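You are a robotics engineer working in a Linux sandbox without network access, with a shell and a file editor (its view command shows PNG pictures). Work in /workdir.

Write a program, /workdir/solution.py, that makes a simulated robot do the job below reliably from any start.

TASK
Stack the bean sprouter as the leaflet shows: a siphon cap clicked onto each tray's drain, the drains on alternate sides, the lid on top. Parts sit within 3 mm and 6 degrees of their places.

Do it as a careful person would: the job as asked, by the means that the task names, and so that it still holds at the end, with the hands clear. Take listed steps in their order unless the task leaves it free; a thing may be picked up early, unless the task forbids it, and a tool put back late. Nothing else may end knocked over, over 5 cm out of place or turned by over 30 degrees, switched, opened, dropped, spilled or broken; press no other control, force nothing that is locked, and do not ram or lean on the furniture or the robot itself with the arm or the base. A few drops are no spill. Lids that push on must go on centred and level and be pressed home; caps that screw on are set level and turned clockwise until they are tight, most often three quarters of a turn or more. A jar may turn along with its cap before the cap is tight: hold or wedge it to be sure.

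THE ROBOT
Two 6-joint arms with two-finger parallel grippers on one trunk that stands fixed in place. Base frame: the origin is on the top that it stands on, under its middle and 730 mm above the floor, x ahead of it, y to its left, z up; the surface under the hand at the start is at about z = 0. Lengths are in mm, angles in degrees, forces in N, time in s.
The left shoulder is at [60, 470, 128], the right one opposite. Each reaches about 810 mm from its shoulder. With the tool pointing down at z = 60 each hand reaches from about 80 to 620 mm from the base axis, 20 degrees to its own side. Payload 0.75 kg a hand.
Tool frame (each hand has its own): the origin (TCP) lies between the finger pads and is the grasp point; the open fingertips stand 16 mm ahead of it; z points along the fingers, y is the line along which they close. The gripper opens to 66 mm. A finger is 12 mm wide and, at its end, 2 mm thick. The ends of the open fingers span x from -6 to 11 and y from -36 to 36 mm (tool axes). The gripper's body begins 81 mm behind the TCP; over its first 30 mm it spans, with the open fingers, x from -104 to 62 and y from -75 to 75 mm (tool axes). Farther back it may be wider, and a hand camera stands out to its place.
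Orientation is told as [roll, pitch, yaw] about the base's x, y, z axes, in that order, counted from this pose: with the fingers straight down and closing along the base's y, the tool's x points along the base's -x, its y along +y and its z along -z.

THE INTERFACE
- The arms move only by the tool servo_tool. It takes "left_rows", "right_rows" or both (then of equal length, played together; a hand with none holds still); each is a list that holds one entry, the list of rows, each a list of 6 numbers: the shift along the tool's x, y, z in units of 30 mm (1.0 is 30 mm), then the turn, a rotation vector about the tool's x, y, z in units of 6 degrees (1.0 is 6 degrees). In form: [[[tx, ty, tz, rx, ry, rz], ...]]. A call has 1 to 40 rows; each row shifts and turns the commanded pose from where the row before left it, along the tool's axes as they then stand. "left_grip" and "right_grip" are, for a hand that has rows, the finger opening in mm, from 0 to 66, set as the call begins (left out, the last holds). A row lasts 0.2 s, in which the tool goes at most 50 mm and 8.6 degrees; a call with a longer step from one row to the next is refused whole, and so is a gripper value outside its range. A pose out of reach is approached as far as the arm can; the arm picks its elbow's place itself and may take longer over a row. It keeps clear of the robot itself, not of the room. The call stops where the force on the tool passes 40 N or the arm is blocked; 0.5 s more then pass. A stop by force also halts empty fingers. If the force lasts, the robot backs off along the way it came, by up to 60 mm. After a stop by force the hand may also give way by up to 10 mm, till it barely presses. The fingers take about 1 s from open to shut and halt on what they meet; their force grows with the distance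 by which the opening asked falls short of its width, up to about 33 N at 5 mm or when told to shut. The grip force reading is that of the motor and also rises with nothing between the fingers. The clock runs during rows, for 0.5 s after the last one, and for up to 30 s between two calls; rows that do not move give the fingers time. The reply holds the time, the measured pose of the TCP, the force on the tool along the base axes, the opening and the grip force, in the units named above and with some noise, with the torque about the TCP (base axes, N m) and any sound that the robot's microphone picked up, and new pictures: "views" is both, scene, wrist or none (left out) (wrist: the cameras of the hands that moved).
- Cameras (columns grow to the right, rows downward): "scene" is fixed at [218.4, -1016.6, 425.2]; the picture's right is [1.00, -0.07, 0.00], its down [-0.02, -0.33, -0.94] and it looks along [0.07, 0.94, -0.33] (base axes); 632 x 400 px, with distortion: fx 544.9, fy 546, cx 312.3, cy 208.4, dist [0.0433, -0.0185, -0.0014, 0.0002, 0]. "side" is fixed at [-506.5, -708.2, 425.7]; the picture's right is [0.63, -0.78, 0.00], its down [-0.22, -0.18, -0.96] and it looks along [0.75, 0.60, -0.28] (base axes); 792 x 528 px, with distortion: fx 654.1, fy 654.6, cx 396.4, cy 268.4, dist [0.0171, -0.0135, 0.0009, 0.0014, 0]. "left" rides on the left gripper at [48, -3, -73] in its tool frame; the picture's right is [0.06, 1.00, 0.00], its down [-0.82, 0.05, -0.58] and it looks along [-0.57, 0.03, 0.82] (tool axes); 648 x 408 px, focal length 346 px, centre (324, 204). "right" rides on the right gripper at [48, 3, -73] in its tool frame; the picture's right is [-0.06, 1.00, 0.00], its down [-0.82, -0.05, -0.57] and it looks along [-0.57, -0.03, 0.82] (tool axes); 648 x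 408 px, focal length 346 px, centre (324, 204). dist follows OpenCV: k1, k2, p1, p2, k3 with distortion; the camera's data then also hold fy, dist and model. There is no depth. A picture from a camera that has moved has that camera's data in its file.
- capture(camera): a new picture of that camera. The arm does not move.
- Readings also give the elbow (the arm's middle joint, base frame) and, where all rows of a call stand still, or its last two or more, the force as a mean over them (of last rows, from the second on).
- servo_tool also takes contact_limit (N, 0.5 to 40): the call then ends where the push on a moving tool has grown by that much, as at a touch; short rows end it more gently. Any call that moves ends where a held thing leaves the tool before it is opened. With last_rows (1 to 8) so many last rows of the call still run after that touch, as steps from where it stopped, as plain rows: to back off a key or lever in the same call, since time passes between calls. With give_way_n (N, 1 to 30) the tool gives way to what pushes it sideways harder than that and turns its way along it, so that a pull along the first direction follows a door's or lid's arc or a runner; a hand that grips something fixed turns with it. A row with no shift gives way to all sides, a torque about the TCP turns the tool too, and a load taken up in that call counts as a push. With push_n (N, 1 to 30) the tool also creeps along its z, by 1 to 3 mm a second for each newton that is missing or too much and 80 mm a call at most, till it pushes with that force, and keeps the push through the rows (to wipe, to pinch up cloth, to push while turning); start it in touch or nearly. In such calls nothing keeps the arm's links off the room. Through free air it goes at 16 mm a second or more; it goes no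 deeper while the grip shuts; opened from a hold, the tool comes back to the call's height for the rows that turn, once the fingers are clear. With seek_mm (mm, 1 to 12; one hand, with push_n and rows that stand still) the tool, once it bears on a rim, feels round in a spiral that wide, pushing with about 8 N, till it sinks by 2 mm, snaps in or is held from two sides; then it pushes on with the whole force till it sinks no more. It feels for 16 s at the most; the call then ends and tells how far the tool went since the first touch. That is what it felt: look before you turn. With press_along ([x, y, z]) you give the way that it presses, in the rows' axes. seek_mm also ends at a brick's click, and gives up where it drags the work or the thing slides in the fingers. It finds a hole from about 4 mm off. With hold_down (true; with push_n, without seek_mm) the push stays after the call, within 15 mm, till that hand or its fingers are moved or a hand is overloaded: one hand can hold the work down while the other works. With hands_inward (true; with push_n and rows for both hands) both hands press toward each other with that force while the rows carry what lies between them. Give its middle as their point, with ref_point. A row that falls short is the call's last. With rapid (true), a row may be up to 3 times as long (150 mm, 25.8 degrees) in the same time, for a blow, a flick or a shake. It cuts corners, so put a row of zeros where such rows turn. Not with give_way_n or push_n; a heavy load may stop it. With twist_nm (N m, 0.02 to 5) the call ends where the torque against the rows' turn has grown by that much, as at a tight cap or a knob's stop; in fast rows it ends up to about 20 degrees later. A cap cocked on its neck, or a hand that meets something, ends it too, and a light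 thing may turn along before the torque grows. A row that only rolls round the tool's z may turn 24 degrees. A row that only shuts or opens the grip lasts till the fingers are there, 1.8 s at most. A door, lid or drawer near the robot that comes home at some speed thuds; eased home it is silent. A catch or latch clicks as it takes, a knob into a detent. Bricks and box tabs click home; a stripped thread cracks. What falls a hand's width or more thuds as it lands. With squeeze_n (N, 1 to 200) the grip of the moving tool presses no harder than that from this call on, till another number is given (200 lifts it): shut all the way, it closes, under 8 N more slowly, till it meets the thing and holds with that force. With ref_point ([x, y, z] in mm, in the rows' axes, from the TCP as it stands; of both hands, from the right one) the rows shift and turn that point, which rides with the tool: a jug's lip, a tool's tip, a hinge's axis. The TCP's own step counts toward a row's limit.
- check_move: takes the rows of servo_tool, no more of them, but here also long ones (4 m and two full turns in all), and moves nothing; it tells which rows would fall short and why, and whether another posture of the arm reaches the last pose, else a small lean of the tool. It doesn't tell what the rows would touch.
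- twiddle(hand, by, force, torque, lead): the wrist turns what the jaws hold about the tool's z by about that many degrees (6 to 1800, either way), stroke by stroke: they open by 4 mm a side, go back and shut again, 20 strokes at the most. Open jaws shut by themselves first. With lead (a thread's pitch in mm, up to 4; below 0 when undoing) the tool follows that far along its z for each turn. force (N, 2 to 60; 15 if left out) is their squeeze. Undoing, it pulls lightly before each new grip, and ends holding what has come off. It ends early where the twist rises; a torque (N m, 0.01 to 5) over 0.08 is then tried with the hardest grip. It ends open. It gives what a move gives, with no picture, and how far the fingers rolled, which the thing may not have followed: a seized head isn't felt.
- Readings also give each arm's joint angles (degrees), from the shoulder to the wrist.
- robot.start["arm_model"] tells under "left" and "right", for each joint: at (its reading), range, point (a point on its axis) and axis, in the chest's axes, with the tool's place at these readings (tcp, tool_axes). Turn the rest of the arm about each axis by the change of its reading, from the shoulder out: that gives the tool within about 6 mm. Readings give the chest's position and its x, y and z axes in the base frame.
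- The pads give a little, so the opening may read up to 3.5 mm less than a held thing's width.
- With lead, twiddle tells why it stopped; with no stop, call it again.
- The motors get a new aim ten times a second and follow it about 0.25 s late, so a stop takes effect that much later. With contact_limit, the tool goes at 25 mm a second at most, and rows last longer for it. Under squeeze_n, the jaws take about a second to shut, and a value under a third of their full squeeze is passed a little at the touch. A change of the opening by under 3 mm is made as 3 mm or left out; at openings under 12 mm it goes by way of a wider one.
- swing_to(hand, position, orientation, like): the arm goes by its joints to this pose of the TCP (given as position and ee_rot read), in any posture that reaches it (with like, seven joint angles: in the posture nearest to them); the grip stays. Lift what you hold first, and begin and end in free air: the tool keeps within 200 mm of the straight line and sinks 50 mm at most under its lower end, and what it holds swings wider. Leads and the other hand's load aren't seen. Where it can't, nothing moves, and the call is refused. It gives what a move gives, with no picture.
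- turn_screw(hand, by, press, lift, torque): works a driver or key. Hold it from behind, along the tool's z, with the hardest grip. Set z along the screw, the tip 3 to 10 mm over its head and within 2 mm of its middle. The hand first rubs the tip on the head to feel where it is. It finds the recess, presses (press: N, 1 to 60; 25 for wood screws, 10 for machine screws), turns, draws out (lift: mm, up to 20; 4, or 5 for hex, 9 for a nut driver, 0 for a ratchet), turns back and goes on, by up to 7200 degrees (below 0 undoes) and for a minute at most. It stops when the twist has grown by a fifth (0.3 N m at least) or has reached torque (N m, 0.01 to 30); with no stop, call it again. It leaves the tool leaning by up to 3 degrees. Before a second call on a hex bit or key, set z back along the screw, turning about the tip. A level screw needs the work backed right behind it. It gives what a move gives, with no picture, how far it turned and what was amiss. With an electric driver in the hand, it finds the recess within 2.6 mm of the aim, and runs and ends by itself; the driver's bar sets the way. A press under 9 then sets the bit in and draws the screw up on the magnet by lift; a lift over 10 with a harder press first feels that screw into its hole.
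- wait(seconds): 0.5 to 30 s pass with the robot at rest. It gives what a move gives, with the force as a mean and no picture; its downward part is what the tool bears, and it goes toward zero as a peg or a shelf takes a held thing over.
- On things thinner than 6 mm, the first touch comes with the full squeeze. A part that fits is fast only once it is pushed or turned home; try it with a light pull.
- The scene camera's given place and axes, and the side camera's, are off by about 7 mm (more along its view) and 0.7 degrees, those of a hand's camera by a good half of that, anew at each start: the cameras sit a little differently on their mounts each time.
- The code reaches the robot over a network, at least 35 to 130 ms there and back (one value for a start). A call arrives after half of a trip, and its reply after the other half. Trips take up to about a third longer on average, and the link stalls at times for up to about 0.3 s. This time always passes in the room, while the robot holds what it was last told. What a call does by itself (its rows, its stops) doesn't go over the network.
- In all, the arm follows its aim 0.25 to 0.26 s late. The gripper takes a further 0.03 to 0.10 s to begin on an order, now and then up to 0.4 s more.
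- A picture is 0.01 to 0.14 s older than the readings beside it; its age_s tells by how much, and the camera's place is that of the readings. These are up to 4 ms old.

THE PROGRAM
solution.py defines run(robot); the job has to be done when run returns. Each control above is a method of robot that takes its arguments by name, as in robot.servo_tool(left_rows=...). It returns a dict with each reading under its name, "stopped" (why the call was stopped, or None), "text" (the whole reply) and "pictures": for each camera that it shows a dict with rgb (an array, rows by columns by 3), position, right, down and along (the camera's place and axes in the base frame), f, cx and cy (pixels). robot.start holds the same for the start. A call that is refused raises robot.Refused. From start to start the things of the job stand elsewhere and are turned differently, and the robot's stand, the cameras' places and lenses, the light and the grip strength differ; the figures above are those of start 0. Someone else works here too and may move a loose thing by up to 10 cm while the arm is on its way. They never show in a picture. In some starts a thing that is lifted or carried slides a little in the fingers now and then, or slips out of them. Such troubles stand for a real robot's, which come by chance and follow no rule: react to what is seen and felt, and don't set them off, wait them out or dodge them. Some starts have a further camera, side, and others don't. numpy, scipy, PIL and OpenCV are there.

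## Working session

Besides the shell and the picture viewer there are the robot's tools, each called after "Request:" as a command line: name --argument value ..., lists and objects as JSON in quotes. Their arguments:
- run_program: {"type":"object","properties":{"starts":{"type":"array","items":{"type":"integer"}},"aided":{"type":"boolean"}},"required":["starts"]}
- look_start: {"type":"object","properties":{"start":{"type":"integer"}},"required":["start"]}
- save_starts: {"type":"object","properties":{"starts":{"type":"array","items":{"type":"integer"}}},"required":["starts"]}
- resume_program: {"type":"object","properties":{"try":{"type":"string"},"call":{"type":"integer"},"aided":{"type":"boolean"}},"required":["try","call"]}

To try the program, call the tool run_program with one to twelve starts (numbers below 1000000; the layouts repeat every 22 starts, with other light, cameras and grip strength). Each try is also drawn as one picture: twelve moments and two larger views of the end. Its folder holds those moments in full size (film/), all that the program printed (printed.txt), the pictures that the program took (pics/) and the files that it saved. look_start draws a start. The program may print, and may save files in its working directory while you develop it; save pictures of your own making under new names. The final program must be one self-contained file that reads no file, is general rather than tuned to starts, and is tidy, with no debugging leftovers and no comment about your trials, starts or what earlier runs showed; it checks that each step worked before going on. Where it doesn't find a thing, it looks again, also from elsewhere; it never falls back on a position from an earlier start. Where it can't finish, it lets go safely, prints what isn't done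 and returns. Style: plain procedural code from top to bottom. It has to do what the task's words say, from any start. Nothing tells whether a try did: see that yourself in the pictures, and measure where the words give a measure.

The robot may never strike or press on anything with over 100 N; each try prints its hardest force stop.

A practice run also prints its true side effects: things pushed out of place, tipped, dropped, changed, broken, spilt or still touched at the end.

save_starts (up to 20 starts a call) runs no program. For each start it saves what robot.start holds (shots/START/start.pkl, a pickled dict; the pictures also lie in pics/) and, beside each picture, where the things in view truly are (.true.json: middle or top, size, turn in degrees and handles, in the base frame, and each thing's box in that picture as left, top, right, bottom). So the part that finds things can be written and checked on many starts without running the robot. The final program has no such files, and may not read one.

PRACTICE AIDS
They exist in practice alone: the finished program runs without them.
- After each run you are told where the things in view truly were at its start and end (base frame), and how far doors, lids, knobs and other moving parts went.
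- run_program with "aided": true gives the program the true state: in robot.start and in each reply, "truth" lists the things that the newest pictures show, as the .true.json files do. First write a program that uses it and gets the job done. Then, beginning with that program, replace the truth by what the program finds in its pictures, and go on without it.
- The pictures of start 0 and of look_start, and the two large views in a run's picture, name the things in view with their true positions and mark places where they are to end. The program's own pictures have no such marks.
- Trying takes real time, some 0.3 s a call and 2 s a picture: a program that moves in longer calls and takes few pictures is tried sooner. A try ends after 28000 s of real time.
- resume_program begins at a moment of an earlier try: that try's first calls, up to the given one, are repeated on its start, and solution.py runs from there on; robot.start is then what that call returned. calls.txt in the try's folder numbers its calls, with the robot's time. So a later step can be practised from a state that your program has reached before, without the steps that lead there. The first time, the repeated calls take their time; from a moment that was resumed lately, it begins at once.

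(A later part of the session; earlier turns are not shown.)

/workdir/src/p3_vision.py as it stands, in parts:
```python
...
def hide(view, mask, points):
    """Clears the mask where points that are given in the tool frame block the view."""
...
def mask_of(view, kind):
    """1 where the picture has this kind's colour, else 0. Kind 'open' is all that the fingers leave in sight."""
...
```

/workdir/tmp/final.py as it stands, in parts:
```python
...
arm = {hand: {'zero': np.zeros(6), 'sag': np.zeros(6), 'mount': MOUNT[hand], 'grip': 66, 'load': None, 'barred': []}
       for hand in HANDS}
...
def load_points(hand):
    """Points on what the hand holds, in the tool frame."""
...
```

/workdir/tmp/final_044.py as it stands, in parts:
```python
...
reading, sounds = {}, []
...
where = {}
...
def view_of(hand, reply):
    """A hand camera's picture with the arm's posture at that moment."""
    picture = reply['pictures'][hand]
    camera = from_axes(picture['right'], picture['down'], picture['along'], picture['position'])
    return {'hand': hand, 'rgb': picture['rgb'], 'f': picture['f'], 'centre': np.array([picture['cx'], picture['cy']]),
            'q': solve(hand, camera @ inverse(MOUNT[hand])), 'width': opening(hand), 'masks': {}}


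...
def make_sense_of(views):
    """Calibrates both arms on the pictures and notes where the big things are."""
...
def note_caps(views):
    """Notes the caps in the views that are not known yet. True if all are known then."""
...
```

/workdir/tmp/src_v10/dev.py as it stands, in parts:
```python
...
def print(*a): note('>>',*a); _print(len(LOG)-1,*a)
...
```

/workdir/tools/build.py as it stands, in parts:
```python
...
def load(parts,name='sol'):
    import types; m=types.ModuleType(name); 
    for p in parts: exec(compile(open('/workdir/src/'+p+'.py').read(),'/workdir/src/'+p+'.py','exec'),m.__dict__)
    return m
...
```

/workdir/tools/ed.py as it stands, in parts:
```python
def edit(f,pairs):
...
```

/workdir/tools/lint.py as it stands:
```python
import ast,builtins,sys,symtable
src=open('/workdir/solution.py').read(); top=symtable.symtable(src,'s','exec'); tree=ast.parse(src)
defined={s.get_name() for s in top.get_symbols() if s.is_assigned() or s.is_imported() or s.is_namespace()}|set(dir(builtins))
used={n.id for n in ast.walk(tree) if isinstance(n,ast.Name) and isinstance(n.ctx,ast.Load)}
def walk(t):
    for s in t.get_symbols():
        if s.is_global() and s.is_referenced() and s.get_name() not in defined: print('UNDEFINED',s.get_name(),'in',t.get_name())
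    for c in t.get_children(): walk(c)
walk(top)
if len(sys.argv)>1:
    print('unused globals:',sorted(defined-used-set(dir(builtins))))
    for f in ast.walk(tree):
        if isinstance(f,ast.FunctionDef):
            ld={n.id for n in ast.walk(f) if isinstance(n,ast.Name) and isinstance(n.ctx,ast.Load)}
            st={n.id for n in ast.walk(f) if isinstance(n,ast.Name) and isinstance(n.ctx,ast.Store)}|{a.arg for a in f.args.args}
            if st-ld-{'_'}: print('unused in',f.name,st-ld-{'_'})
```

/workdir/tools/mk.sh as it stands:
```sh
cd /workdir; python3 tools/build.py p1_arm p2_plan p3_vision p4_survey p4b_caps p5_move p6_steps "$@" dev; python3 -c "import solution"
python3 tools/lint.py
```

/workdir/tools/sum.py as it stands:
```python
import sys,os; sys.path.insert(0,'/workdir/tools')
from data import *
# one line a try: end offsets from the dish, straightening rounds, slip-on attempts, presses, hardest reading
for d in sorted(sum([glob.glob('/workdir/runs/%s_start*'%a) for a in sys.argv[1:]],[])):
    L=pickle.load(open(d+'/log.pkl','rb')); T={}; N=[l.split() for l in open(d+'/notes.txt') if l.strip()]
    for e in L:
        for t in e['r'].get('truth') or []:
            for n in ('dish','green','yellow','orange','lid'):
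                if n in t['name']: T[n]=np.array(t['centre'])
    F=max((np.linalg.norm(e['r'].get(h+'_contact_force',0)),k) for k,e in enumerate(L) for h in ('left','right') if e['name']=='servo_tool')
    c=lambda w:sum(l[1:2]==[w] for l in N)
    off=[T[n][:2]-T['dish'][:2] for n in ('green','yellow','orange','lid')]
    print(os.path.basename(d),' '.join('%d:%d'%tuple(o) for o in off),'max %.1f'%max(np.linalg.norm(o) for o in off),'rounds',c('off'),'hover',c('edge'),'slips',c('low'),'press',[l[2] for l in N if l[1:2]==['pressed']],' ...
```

```bash
cd /workdir; export OMP_NUM_THREADS=1; grep -n "mask_of\|image_of\|\['masks'\]\|\['image'\]" src/p[3456]*.py | cut -c1-170; cat src/p4_survey.py | sed -n 1,150p; cat tools/build.py
```

```text
src/p3_vision.py:49:def image_of(view):
src/p3_vision.py:53:        view['image'] = np.minimum(view['rgb'] * gain, 255 * gain.min())
src/p3_vision.py:54:    return view['image']
src/p3_vision.py:66:def mask_of(view, kind):
src/p3_vision.py:69:    if kind in view['masks']:
src/p3_vision.py:70:        return view['masks'][kind]
src/p3_vision.py:77:        smooth = cv2.GaussianBlur(image_of(view), (0, 0), .8)
src/p3_vision.py:97:    view['masks'][kind] = mask.astype(np.float32)
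src/p3_vision.py:98:    return view['masks'][kind]
src/p3_vision.py:203:    profile = across(image_of(view), places, normals, offsets)
src/p3_vision.py:224:    return (band * mask_of(view, kind)).sum() / (band.sum() + 1)
src/p3_vision.py:236:    model, mask, free = outline(name, guess[2, 3]), mask_of(view, name), mask_of(view, 'open').copy()
src/p3_vision.py:305:        clear = (strength > 30) & (points[:, 2] > 8) & (pixels(mask_of(view, 'open'), places)[0] > .9) & (scale < 1)
src/p3_vision.py:329:    return steps, pixels(image_of(view), project(view, seen))
src/p3_vision.py:365:    signed = (2 * mask_of(view, kind) - 1) * mask_of(view, 'open')
src/p4_survey.py:99:        grey = np.log(image_of(view).mean(2) + 8)
src/p4_survey.py:104:            seen = (np.abs(at_rim[:, :2]) < [68, 48]).all(1) & (pixels(mask_of(view, 'open'), places)[0] > .9)
src/p4_survey.py:149:    bare = pixels(mask_of(view, 'table') * mask_of(view, 'open'), project(view, seen))[0]
src/p4b_caps.py:16:    mask = (mask_of(view, 'cap') * mask_of(view, 'open')).astype(np.uint8)
src/p4b_caps.py:50:    end, red = np.sign(facing_us) * CAP_LENGTH / 2, image_of(view)[..., 0]
src/p6_steps.py:486:    red = pixels(mask_of(view, 'cap'), middle + np.stack(np.meshgrid(np.arange(-5, 6.), np.arange(60.)), -1))
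src/p6_steps.py:505:        hide(view, mask_of(view, 'open'), load_points(view['hand']))


def map_of(views, kind, heights):
    maps = np.array([from_above(view, kind, heights) for view in views])
    return maps.sum(0) / (np.abs(maps).sum(0) + .5)


def in_picture(view, point, margin=0):
    seen = carry(inverse(camera_of(view)), point)
    place = project(view, seen)
    return 20 < seen[2] < 520 and (place > margin).all() and (place < 2 * view['centre'] - margin).all()


def good_fits(views, name, guess, spread, reaches=(24, 12, 6)):
    fits = [fit_box(view, name, guess, spread, reaches) for view in views if in_picture(view, guess[:3, 3], -40)]
    return [fit for fit in fits if fit and fit['match'] > .5 and fit['whole'] > .3]


def merit(fit):
    return fit['whole'] * fit['match'] ** 2


def facing(pose, like):
    """A box's pose or the same turned half round, whichever is nearer to the other pose."""
    return pose if pose[:3, 0] @ like[:3, 0] > 0 else pose @ turn(2, 180)


# ---------------------------------------------------------------- calibration

SAG_USUAL = np.array([0, 0, -.3, .5, .5, 0])
SAG_SPREAD = np.array([.01, .3, .5, .7, .7, .01])


def calibrate(fits):
    """Finds the joints' zero errors and sag, and the places of the things on the table, that suit all fits."""
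    names = sorted({fit['name'] for fit in fits})
    spread = np.r_[np.tile(np.r_[np.full(6, 2.), SAG_SPREAD], 2), np.full(3 * len(names), 1e3)]
    for tolerance in (300, 100, 30, 12, 12, 12, 12):
        normal = np.diag(1 / spread ** 2)
        pull = np.concatenate([np.r_[arm[hand]['zero'], arm[hand]['sag'] - SAG_USUAL] for hand in HANDS])
        pull = np.r_[pull, np.zeros(3 * len(names))] / spread ** 2
        for fit in fits:
            hand, q = fit['view']['hand'], fit['view']['q']
            pose, points, axes = chain(hand, q + bend(hand, q))
            seen = pose @ arm[hand]['mount'] @ fit['seen']
            turned = seen[:3, :3]
            miss = to_steps(inverse(facing(where[fit['name']], seen)) @ seen)
            by_joint = np.hstack([np.radians(np.cross(axes, seen[:3, 3] - points)) @ turned, axes @ turned]).T
            slope = np.zeros((6, len(spread)))
            first, thing = 12 * HANDS.index(hand), 24 + 3 * names.index(fit['name'])
            slope[:, first:first + 12] = np.hstack([by_joint, by_joint * gravity(hand, q)])
            slope[:3, thing:thing + 2], slope[5, thing + 2] = -turned[:2].T, -1
            noise = np.linalg.inv(fit['information'] + np.eye(6) / 400) + .1 ** 2 * by_joint @ by_joint.T
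            weight = np.linalg.inv(noise)
            weight /= 1 + miss @ weight @ miss / tolerance
            normal += slope.T @ weight @ slope
            pull += slope.T @ weight @ miss
        step = -np.linalg.solve(normal, pull)
        for hand, change in zip(HANDS, step[:24].reshape(2, 2, 6)):
            arm[hand].update(zero=arm[hand]['zero'] + change[0], sag=arm[hand]['sag'] + change[1])
        for name, (x, y, yaw) in zip(names, step[24:].reshape(-1, 3)):
            where[name] = shift(x, y, 0) @ where[name] @ turn(2, yaw)


def blank_out(evidence, pose, half_x, half_y):
    inside = (np.abs(carry(inverse(pose), GRID)[..., :2]) < [half_x, half_y]).all(2)
    return np.where(inside, -1, evidence).astype(np.float32)


def table_area(views):
    """Map with 1 on the table and 0 beside it."""
    bare = cv2.morphologyEx((map_of(views, 'table', (0,)) > .3).astype(np.uint8), cv2.MORPH_OPEN, np.ones((7, 7)))
    return cv2.fillConvexPoly(np.zeros(bare.shape, np.float32), cv2.convexHull(cv2.findNonZero(bare)), 1)


def find_box(views, name, area, spread, z=0.):
    """Score, pose and fits of that rectangle of a thing's colour, at this height, which its outline suits best."""
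    evidence = np.where(area > 0, map_of(views, name, (z + FLOOR, z + TOP[name] - 1)), -.5).astype(np.float32)
    best, guesses = (.5, None, []), []
    for _ in range(3):
        guesses.append(shift(0, 0, z) @ best_box(evidence, 75, 55))
        evidence = blank_out(evidence, guesses[-1], 75, 55)
    for guess in guesses + [guesses[0] @ turn(2, 90)]:
        fits = good_fits(views, name, guess, spread, (45, 24, 12, 6) if spread[0] > 10 else (24, 12, 6))
        fits = [fit for fit in fits if abs(fit['pose'][2, 3] - z) < 4 * spread[2] and lean(fit['pose']) < 4 * spread[3]]
        score = sum(map(merit, fits))
        if score > best[0]:
            best = score, guess, fits
    return best


def sprout_side(views, name, pose):
    """How much more ragged the tray's floor is at its -x end, where the sprouts lie, than at its drain's end."""
    x, y = np.mgrid[22:58:4., -28:29:4.].reshape(2, -1)
    patch, votes = np.column_stack([x, y, np.full(len(x), 14.)]), []
    for view in views:
        camera = camera_of(view)
        eye, ends = carry(inverse(pose), camera[:3, 3]), []
        grey = np.log(image_of(view).mean(2) + 8)
        ragged = np.abs(cv2.GaussianBlur(grey, (0, 0), .9) - cv2.GaussianBlur(grey, (0, 0), 2.5))
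        for points in (patch * [-1, 1, 1], patch):
            at_rim = points + (eye - points) * (TOP[name] - 14) / (eye[2] - 14)
            places = project(view, carry(inverse(camera) @ pose, points))
            seen = (np.abs(at_rim[:, :2]) < [68, 48]).all(1) & (pixels(mask_of(view, 'open'), places)[0] > .9)
            if seen.mean() > .3 and eye[2] > 60 and np.linalg.norm(eye) < 480:
                ends.append(np.median(pixels(ragged, places)[0][seen]) + .003)
        if len(ends) == 2:
            votes.append(np.log(ends[0] / ends[1]))
    return float(np.sum(votes))


def note_rack(views, area):
    evidence = np.where(area > 0, (map_of(views, 'rack', (9,)) - map_of(views, 'table', (9,))) / 2, -.5)
    for name in TOP:
        evidence = blank_out(evidence, where[name], 80, 60) if name in where else evidence
    where['rack'] = best_box(evidence, 70, 20)


def make_sense_of(views):
    """Calibrates both arms on the pictures and notes where the big things are."""
    for hand in HANDS:
        own = [view for view in views if view['hand'] == hand]
        arm[hand]['gain'] = balance(own)
        arm[hand]['mount'] = find_mount(own)
    fits = []
    for names, spread in ((TRAYS, (20, 20, 15, 5, 5, 8)), (('dish', 'lid'), (8, 8, 4, 1.5, 1.5, 5))):
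        area = table_area(views)
        for name in names:
            _, where[name], found = find_box(views, name, area + (name not in TRAYS), spread)
            fits += found
            if not found:
                del where[name]
        calibrate(fits)
    for _ in range(2):
        calibrate([fit for name in TOP if name in where
                   for fit in good_fits(views, name, where[name], (8, 8, 6, 2, 2, 4))])
    for name in TRAYS:
        if name in where and sprout_side(views, name, where[name]) < 0:
            where[name] = where[name] @ turn(2, 180)
    pose = best_box(-map_of(views, 'table', (0,)), 210, 96.5)
    where['leaflet'] = facing(pose, turn(2, heading(pose[:3, 3]) - 90))
    note_rack(views, area)


def bare_share(view, pose, half_x, half_y, z):
    """The share of a rectangle in whose place the view shows bare table."""
    x, y = np.mgrid[-1:1:15j, -1:1:11j].reshape(2, -1)
    seen = carry(inverse(camera_of(view)) @ pose, np.column_stack([x * half_x, y * half_y, z + 0 * x]))
    bare = pixels(mask_of(view, 'table') * mask_of(view, 'open'), project(view, seen))[0]
    return np.mean(bare * (seen[:, 2] > 20) * (seen[:, 2] < 450))
import sys
def build(parts,out='/workdir/solution.py'):
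    s=''.join(open('/workdir/src/'+p+'.py').read() for p in parts); open(out,'w').write(s); return s
def load(parts,name='sol'):
    import types; m=types.ModuleType(name); 
    for p in parts: exec(compile(open('/workdir/src/'+p+'.py').read(),'/workdir/src/'+p+'.py','exec'),m.__dict__)
    return m
if __name__=='__main__': build(sys.argv[1:])
```

```bash
cd /workdir; export OMP_NUM_THREADS=1; cat > tools/mem.py <<'E'
"""Peak memory and time of the survey's computing, on the pictures of a logged try."""
import sys,os,time,json,glob,resource,importlib.util,numpy as np
rss=lambda:resource.getrusage(0).ru_maxrss/1024
spec=importlib.util.spec_from_file_location('s',sys.argv[1]); S=importlib.util.module_from_spec(spec); spec.loader.exec_module(S); import cv2
np.set_printoptions(precision=2,suppress=True); print('import %.0f MB'%rss())
V=[]
for f in [f for f in sorted(glob.glob(sys.argv[2]+'/pics/*.json')) if '/000_' not in f][:21]:
    j=json.load(open(f)); h='left' if 'left' in f[-10:] else 'right'; j['rgb']=cv2.imread(f[:-4]+'png')[...,::-1].copy()
    S.reading[h+'_grip_width']=66; V.append(S.view_of(h,{'pictures':{h:j}}))
print('views %.0f MB'%rss()); t=time.process_time()
S.make_sense_of(V); print('sense %.0f MB %.1f s'%(rss(),time.process_time()-t)); S.note_caps(V); print('caps %.0f MB %.1f s'%(rss(),time.process_time()-t))
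print(np.array([p[:3,3] for p in S.where.values()]).ravel())
E
python3 tools/mem.py tmp/final_044.py runs/046_start182
```

```text
import 81 MB
views 98 MB
sense 351 MB 7.1 s
caps 369 MB 8.5 s
[ 291.65  157.64    0.    239.58  323.75    0.    223.11 -183.08    0.
  201.19   -7.33    0.    272.31 -462.68    0.    540.     -4.      0.
  276.   -280.      0.    332.62  -44.29    6.98  380.77 -247.91   10.43
  133.86 -305.94    9.33]
```

```bash
cd /workdir; export OMP_NUM_THREADS=1; cat > tmp/e.py <<'E'
import sys; sys.path.insert(0,'/workdir/tools')
from ed import edit
edit('p3_vision',[("""    if 'image' not in view:
        gain = arm[view['hand']]['gain']
        view['image'] = np.minimum(view['rgb'] * gain, 255 * gain.min())
    return view['image']
""","""    gain = arm[view['hand']]['gain']
    return cv2.LUT(view['rgb'], np.minimum(np.arange(256, dtype=np.float32)[:, None, None] * gain, 255 * gain.min()))
"""),
("""        cv2.polylines(mask, [hull], True, 0, 9)
""","""        cv2.polylines(mask, [hull], True, 0, 9)
    return mask
"""),
("""        return view['masks'][kind]
    if kind == 'open':""","""        return view['masks'][kind].astype(np.float32)
    if kind == 'open':"""),
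("""    view['masks'][kind] = mask.astype(np.float32)
    return view['masks'][kind]
""","""    view['masks'][kind] = mask
    return mask.astype(np.float32)
"""),
("mask_of(view, 'open').copy()","mask_of(view, 'open')")])
edit('p6_steps',[("""        hide(view, mask_of(view, 'open'), load_points(view['hand']))
""","""        view['masks']['open'] = hide(view, mask_of(view, 'open'), load_points(view['hand']))
""")])
E
python3 tmp/e.py; sed -n 47,100p src/p3_vision.py; python3 tools/final.py tmp/final.py; python3 tools/mem.py tmp/final.py runs/046_start182; python3 -c "
import pickle; L=pickle.load(open('runs/045_start171/log.pkl','rb')); r=L[4]['r']['pictures']; a=list(r.values())[0]['rgb']; print(a.dtype,a.shape,a.flags['C_CONTIGUOUS'],a.flags['WRITEABLE'])"
```

```text
def image_of(view):
    """The picture without the camera's colour cast."""
    gain = arm[view['hand']]['gain']
    return cv2.LUT(view['rgb'], np.minimum(np.arange(256, dtype=np.float32)[:, None, None] * gain, 255 * gain.min()))


def hide(view, mask, points):
    """Clears the mask where points that are given in the tool frame block the view."""
    seen = carry(inverse(arm[view['hand']]['mount']), points)
    if (seen[:, 2] > 8).any():
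        hull = cv2.convexHull(project(view, seen[seen[:, 2] > 8]).astype(np.int32))
        cv2.fillConvexPoly(mask, hull, 0)
        cv2.polylines(mask, [hull], True, 0, 9)
    return mask


def mask_of(view, kind):
    """1 where the picture has this kind's colour, else 0. Kind 'open' is all that the fingers leave in sight."""
    kind = 'white' if kind in ('dish', 'lid') else kind.rstrip('012')
    if kind in view['masks']:
        return view['masks'][kind].astype(np.float32)
    if kind == 'open':
        mask = np.zeros(view['rgb'].shape[:2], np.uint8)
        mask[3:-3, 3:-3] = 1
        for finger in np.split(hand_points(view['width'])[:-len(BODY_POINTS)], 2):
            hide(view, mask, finger)
    else:
        smooth = cv2.GaussianBlur(image_of(view), (0, 0), .8)
        hue, saturation, value = cv2.split(cv2.cvtColor(smooth / 255, cv2.COLOR_RGB2HSV))
        blueness = np.log((smooth[..., 2] + 3) / (smooth[..., 0] + 3))
        red, green, blue = cv2.split(cv2.GaussianBlur(view['rgb'].astype(np.float32), (0, 0), .8))
        bleached = (np.minimum(green, blue) > 249) * (green - red)
        if kind == 'table':
            mask = (blueness > .22) & (hue > 180) & (hue < 240) & (view['rgb'].min(2) < 225) | (bleached > 30)
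        elif kind == 'white':
            mask = ((blueness < .2) & (saturation < .3) & (value > .3) | (view['rgb'].min(2) > 240)) & (bleached < 20)
        else:
            low, high, least = HUES[kind]
            if kind in TRAYS:
                glare = cv2.dilate(view['rgb'][..., int(kind == 'green')], np.ones((3, 3))) > 245
                high, least = high + 20 * glare * (kind != 'yellow'), least - .17 * glare
            elif kind == 'cap':
                least = least - .17 * (hue > 330) * (hue < 357) * (value > .35)
            mask = ((hue - low) % 360 < high - low) & (saturation > least) & (value > .1)
            if kind in TRAYS:
                pale_rim = (hue > low) & (hue < HUES[kind][1] + 6) & (np.abs(saturation - .325) < .175) & (value > .7)
                mask |= pale_rim & (cv2.dilate(mask.astype(np.uint8), np.ones((13, 13))) > 0)
    view['masks'][kind] = mask
    return mask.astype(np.float32)


def peak(strength, offsets):
2054 lines; longest 120
import 81 MB
views 98 MB
sense 169 MB 8.8 s
caps 175 MB 10.4 s
[ 291.65  157.64    0.    239.58  323.75    0.    223.11 -183.08    0.
  201.19   -7.33    0.    272.31 -462.68    0.    540.     -4.      0.
  276.   -280.      0.    332.62  -44.29    6.98  380.77 -247.91   10.43
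  133.86 -305.94    9.33]
uint8 (408, 648, 3) True True
```

```bash
cd /workdir; rm -rf runs/046_*; sh tools/mk.sh; uptime
```

```text
 09:27:04 up 16:02,  0 users,  load average: 3.77, 18.76, 22.65
```

Request:
run_program --starts '[194,195,196,197,198,199]' --aided true

```text
start 194: the program ran to its end; ended at 940 s after 440 calls; force stops 0; side effects: none; picture: runs/047_start194/film.png
truly, at the start (base frame, mm): sprouter drip dish middle [271.0, 28.0, 23.0], turned 3.0 degrees; green sprouting tray middle [162.0, 197.0, 23.0], turned 155.0 degrees; yellow sprouting tray middle [277.0, 404.0, 23.0], turned -169.0 degrees; orange sprouting tray middle [305.0, -146.0, 23.0], turned -175.0 degrees; vented sprouter lid middle [335.0, -436.0, 15.0], turned -95.0 degrees; siphon cap middle [89.0, -258.0, 9.0], turned -10.0 degrees; siphon cap middle [211.0, -327.0, 9.0], turned -63.0 degrees; siphon cap middle [149.0, -77.0, 9.0], turned -13.0 degrees; leaflet middle [553.0, 12.0, 133.0], turned -92.0 degrees; peg rack middle [208.0, -281.0, 9.0], turned -81.0 degrees
truly, at the end (base frame, mm): sprouter drip dish middle [270.0, 26.0, 23.0], turned 4.0 degrees; green sprouting tray middle [271.0, 27.0, 62.0], turned -176.0 degrees; yellow sprouting tray middle [271.0, 27.0, 102.0], turned 3.0 degrees; orange sprouting tray middle [271.0, 26.0, 142.0], turned -177.0 degrees; vented sprouter lid middle [271.0, 27.0, 174.0], turned 3.0 degrees; siphon cap middle [316.0, 30.0, 100.0], turned 178.0 degrees; siphon cap middle [226.0, 24.0, 140.0], turned 14.0 degrees; siphon cap middle [226.0, 25.0, 60.0], turned -100.0 degrees; peg rack middle [208.0, -281.0, 9.0], turned -81.0 degrees; red plug middle [245.0, -670.0, 8.0], turned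 -90.0 degrees; red plug middle [245.0, -750.0, 8.0], turned -90.0 degrees; red lead middle [124.0, -710.0, 3.0]
440 The sprouter is stacked.

start 195: the program ran to its end; ended at 1022 s after 498 calls; force stops 0; side effects: none; picture: runs/047_start195/film.png
truly, at the start (base frame, mm): sprouter drip dish middle [287.0, 12.0, 23.0], turned 172.0 degrees; green sprouting tray middle [160.0, 155.0, 23.0], turned -3.0 degrees; yellow sprouting tray middle [273.0, 377.0, 23.0], turned -136.0 degrees; orange sprouting tray middle [229.0, -142.0, 23.0], turned -5.0 degrees; vented sprouter lid middle [311.0, -378.0, 15.0], turned 174.0 degrees; siphon cap middle [364.0, -83.0, 9.0], turned 14.0 degrees; siphon cap middle [417.0, -254.0, 9.0], turned 30.0 degrees; siphon cap middle [252.0, -209.0, 9.0], turned -101.0 degrees; leaflet middle [519.0, 57.0, 133.0], turned -88.0 degrees; peg rack middle [252.0, -268.0, 9.0], turned -82.0 degrees
truly, at the end (base frame, mm): sprouter drip dish middle [288.0, 12.0, 23.0], turned 172.0 degrees; green sprouting tray middle [288.0, 12.0, 62.0], turned 172.0 degrees; yellow sprouting tray middle [288.0, 13.0, 102.0], turned -7.0 degrees; orange sprouting tray middle [288.0, 12.0, 142.0], turned 173.0 degrees; vented sprouter lid middle [288.0, 12.0, 174.0], turned -7.0 degrees; siphon cap middle [333.0, 7.0, 100.0], turned 65.0 degrees; siphon cap middle [244.0, 18.0, 60.0], turned 133.0 degrees; siphon cap middle [243.0, 18.0, 140.0], turned 60.0 degrees; peg rack middle [252.0, -268.0, 9.0], turned -82.0 degrees; red plug middle [245.0, -670.0, 8.0], turned -90.0 degrees; red plug middle [245.0, -750.0, 8.0], turned -90.0 degrees; red lead middle [124.0, -710.0, 3.0]
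498 The sprouter is stacked.

start 196: the program ran to its end; ended at 956 s after 459 calls; force stops 0; side effects: none; picture: runs/047_start196/film.png
truly, at the start (base frame, mm): sprouter drip dish middle [180.0, -5.0, 23.0], turned 176.0 degrees; green sprouting tray middle [197.0, 257.0, 23.0], turned -173.0 degrees; yellow sprouting tray middle [384.0, 436.0, 23.0], turned -68.0 degrees; orange sprouting tray middle [278.0, -145.0, 23.0], turned -6.0 degrees; vented sprouter lid middle [260.0, -451.0, 15.0], turned -97.0 degrees; siphon cap middle [424.0, -228.0, 9.0], turned 130.0 degrees; siphon cap middle [398.0, -309.0, 9.0], turned 179.0 degrees; siphon cap middle [316.0, -316.0, 9.0], turned -27.0 degrees; leaflet middle [529.0, 91.0, 133.0], turned -74.0 degrees; peg rack middle [278.0, -278.0, 9.0], turned -90.0 degrees
truly, at the end (base frame, mm): sprouter drip dish middle [180.0, -7.0, 23.0], turned 176.0 degrees; green sprouting tray middle [181.0, -7.0, 62.0], turned -4.0 degrees; yellow sprouting tray middle [181.0, -7.0, 102.0], turned 176.0 degrees; orange sprouting tray middle [181.0, -8.0, 142.0], turned -4.0 degrees; vented sprouter lid middle [180.0, -7.0, 174.0], turned -4.0 degrees; siphon cap middle [136.0, -4.0, 100.0], turned 68.0 degrees; siphon cap middle [226.0, -10.0, 60.0], turned 19.0 degrees; siphon cap middle [225.0, -11.0, 140.0], turned 69.0 degrees; peg rack middle [278.0, -278.0, 9.0], turned -90.0 degrees; red plug middle [245.0, -670.0, 8.0], turned -90.0 degrees; red plug middle [245.0, -750.0, 8.0], turned -90.0 degrees; red lead middle [124.0, -710.0, 3.0]
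323 Trying again: lid has moved.
459 The sprouter is stacked.

start 197: the program ran to its end; ended at 1040 s after 531 calls; force stops 0; side effects: none; picture: runs/047_start197/film.png
truly, at the start (base frame, mm): sprouter drip dish middle [172.0, 25.0, 23.0], turned -121.0 degrees; green sprouting tray middle [288.0, 254.0, 23.0], turned 19.0 degrees; yellow sprouting tray middle [352.0, 439.0, 23.0], turned 144.0 degrees; orange sprouting tray middle [256.0, -153.0, 23.0], turned 170.0 degrees; vented sprouter lid middle [256.0, -456.0, 15.0], turned 69.0 degrees; siphon cap middle [424.0, -268.0, 9.0], turned -164.0 degrees; siphon cap middle [158.0, -296.0, 9.0], turned -103.0 degrees; siphon cap middle [131.0, -219.0, 9.0], turned -25.0 degrees; leaflet middle [551.0, 12.0, 133.0], turned -94.0 degrees; peg rack middle [278.0, -278.0, 9.0], turned -90.0 degrees
truly, at the end (base frame, mm): sprouter drip dish middle [171.0, 24.0, 23.0], turned -121.0 degrees; green sprouting tray middle [171.0, 25.0, 62.0], turned -121.0 degrees; yellow sprouting tray middle [172.0, 26.0, 102.0], turned 59.0 degrees; orange sprouting tray middle [172.0, 25.0, 142.0], turned -121.0 degrees; vented sprouter lid middle [171.0, 25.0, 174.0], turned 59.0 degrees; siphon cap middle [195.0, 64.0, 100.0], turned -168.0 degrees; siphon cap middle [148.0, -13.0, 60.0], turned 55.0 degrees; siphon cap middle [149.0, -13.0, 140.0], turned -123.0 degrees; peg rack middle [278.0, -278.0, 9.0], turned -90.0 degrees; red plug middle [245.0, -670.0, 8.0], turned -90.0 degrees; red plug middle [245.0, -750.0, 8.0], turned -90.0 degrees; red lead middle [124.0, -710.0, 3.0]
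531 The sprouter is stacked.

start 198: the program ran to its end; ended at 829 s after 415 calls; force stops 0; side effects: none; picture: runs/047_start198/film.png
truly, at the start (base frame, mm): sprouter drip dish middle [234.0, 12.0, 23.0], turned -96.0 degrees; green sprouting tray middle [270.0, 222.0, 23.0], turned 108.0 degrees; yellow sprouting tray middle [278.0, 425.0, 23.0], turned 146.0 degrees; orange sprouting tray middle [323.0, -176.0, 23.0], turned 4.0 degrees; vented sprouter lid middle [461.0, -394.0, 15.0], turned -126.0 degrees; siphon cap middle [161.0, -363.0, 9.0], turned 109.0 degrees; siphon cap middle [156.0, -197.0, 9.0], turned -35.0 degrees; siphon cap middle [143.0, -295.0, 9.0], turned 27.0 degrees; leaflet middle [525.0, -16.0, 133.0], turned -92.0 degrees; peg rack middle [278.0, -278.0, 9.0], turned -90.0 degrees
truly, at the end (base frame, mm): sprouter drip dish middle [235.0, 13.0, 23.0], turned -95.0 degrees; green sprouting tray middle [236.0, 13.0, 62.0], turned -95.0 degrees; yellow sprouting tray middle [237.0, 12.0, 102.0], turned 85.0 degrees; orange sprouting tray middle [237.0, 13.0, 142.0], turned -95.0 degrees; vented sprouter lid middle [237.0, 12.0, 174.0], turned -95.0 degrees; siphon cap middle [233.0, -32.0, 140.0], turned 53.0 degrees; siphon cap middle [232.0, -32.0, 60.0], turned -106.0 degrees; siphon cap middle [241.0, 57.0, 100.0], turned -3.0 degrees; red plug middle [245.0, -670.0, 8.0], turned -90.0 degrees; peg rack middle [278.0, -278.0, 9.0], turned -90.0 degrees; red plug middle [245.0, -750.0, 8.0], turned -90.0 degrees; red lead middle [124.0, -710.0, 3.0]
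415 The sprouter is stacked.

start 199: the program ran to its end; ended at 900 s after 439 calls; force stops 0; side effects: none; picture: runs/047_start199/film.png
truly, at the start (base frame, mm): sprouter drip dish middle [221.0, 3.0, 23.0], turned 165.0 degrees; green sprouting tray middle [277.0, 182.0, 23.0], turned -30.0 degrees; yellow sprouting tray middle [364.0, 403.0, 23.0], turned -31.0 degrees; orange sprouting tray middle [153.0, -151.0, 23.0], turned 179.0 degrees; vented sprouter lid middle [361.0, -450.0, 15.0], turned -161.0 degrees; siphon cap middle [299.0, -280.0, 14.0], turned 22.0 degrees; siphon cap middle [367.0, -52.0, 9.0], turned 53.0 degrees; siphon cap middle [167.0, -356.0, 9.0], turned -7.0 degrees; leaflet middle [539.0, -33.0, 133.0], turned -101.0 degrees; peg rack middle [219.0, -291.0, 9.0], turned -83.0 degrees
truly, at the end (base frame, mm): sprouter drip dish middle [221.0, 2.0, 23.0], turned 166.0 degrees; green sprouting tray middle [221.0, 2.0, 62.0], turned 165.0 degrees; yellow sprouting tray middle [223.0, 3.0, 102.0], turned -15.0 degrees; orange sprouting tray middle [222.0, 3.0, 142.0], turned 165.0 degrees; vented sprouter lid middle [222.0, 3.0, 174.0], turned -15.0 degrees; siphon cap middle [179.0, 14.0, 140.0], turned -120.0 degrees; siphon cap middle [178.0, 14.0, 60.0], turned -118.0 degrees; siphon cap middle [266.0, -9.0, 100.0], turned -72.0 degrees; peg rack middle [219.0, -291.0, 9.0], turned -83.0 degrees; red plug middle [245.0, -670.0, 8.0], turned -90.0 degrees; red plug middle [245.0, -750.0, 8.0], turned -90.0 degrees; red lead middle [124.0, -710.0, 3.0]
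439 The sprouter is stacked.
```

```bash
cd /workdir; cp tmp/final.py solution.py; ls runs | tail -1; python3 tools/sum.py 046 047
```

```text
047_start199
047_start194 1:1 1:1 1:0 1:1 max 1.4 rounds 1 hover 3 slips 3 press ['4', '4', '4'] F 32@173 retry 0
047_start195 0:0 0:1 0:0 0:0 max 1.0 rounds 3 hover 3 slips 3 press ['3', '2', '3'] F 31@266 retry 0
047_start196 1:0 1:0 1:-1 0:0 max 1.4 rounds 1 hover 5 slips 5 press ['3', '4', '3'] F 30@17 retry 1
047_start197 0:1 1:2 1:1 0:1 max 2.2 rounds 4 hover 4 slips 4 press ['3', '3', '3'] F 35@297 retry 0
047_start198 1:0 2:-1 2:0 2:-1 max 2.2 rounds 1 hover 4 slips 4 press ['4', '4', '3'] F 30@238 retry 0
047_start199 0:0 2:1 1:1 1:1 max 2.2 rounds 2 hover 3 slips 3 press ['4', '3', '2'] F 29@435 retry 0
```

```bash
cd /workdir; python3 tools/final.py; python3 tools/lint.py x | tail -3; grep -n "note(\|DEV\|truth\|open(" solution.py | grep -v "'open'" | head; cp solution.py tmp/final_048.py; (for i in $(seq 1 60); do echo $(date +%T) $(free -m | awk '/Mem/{print $3,$7}'); sleep 15; done > tmp/memlog.txt 2>&1 &)
```

```text
2054 lines; longest 120
unused globals: ['_']
unused in run {'robot'}
```

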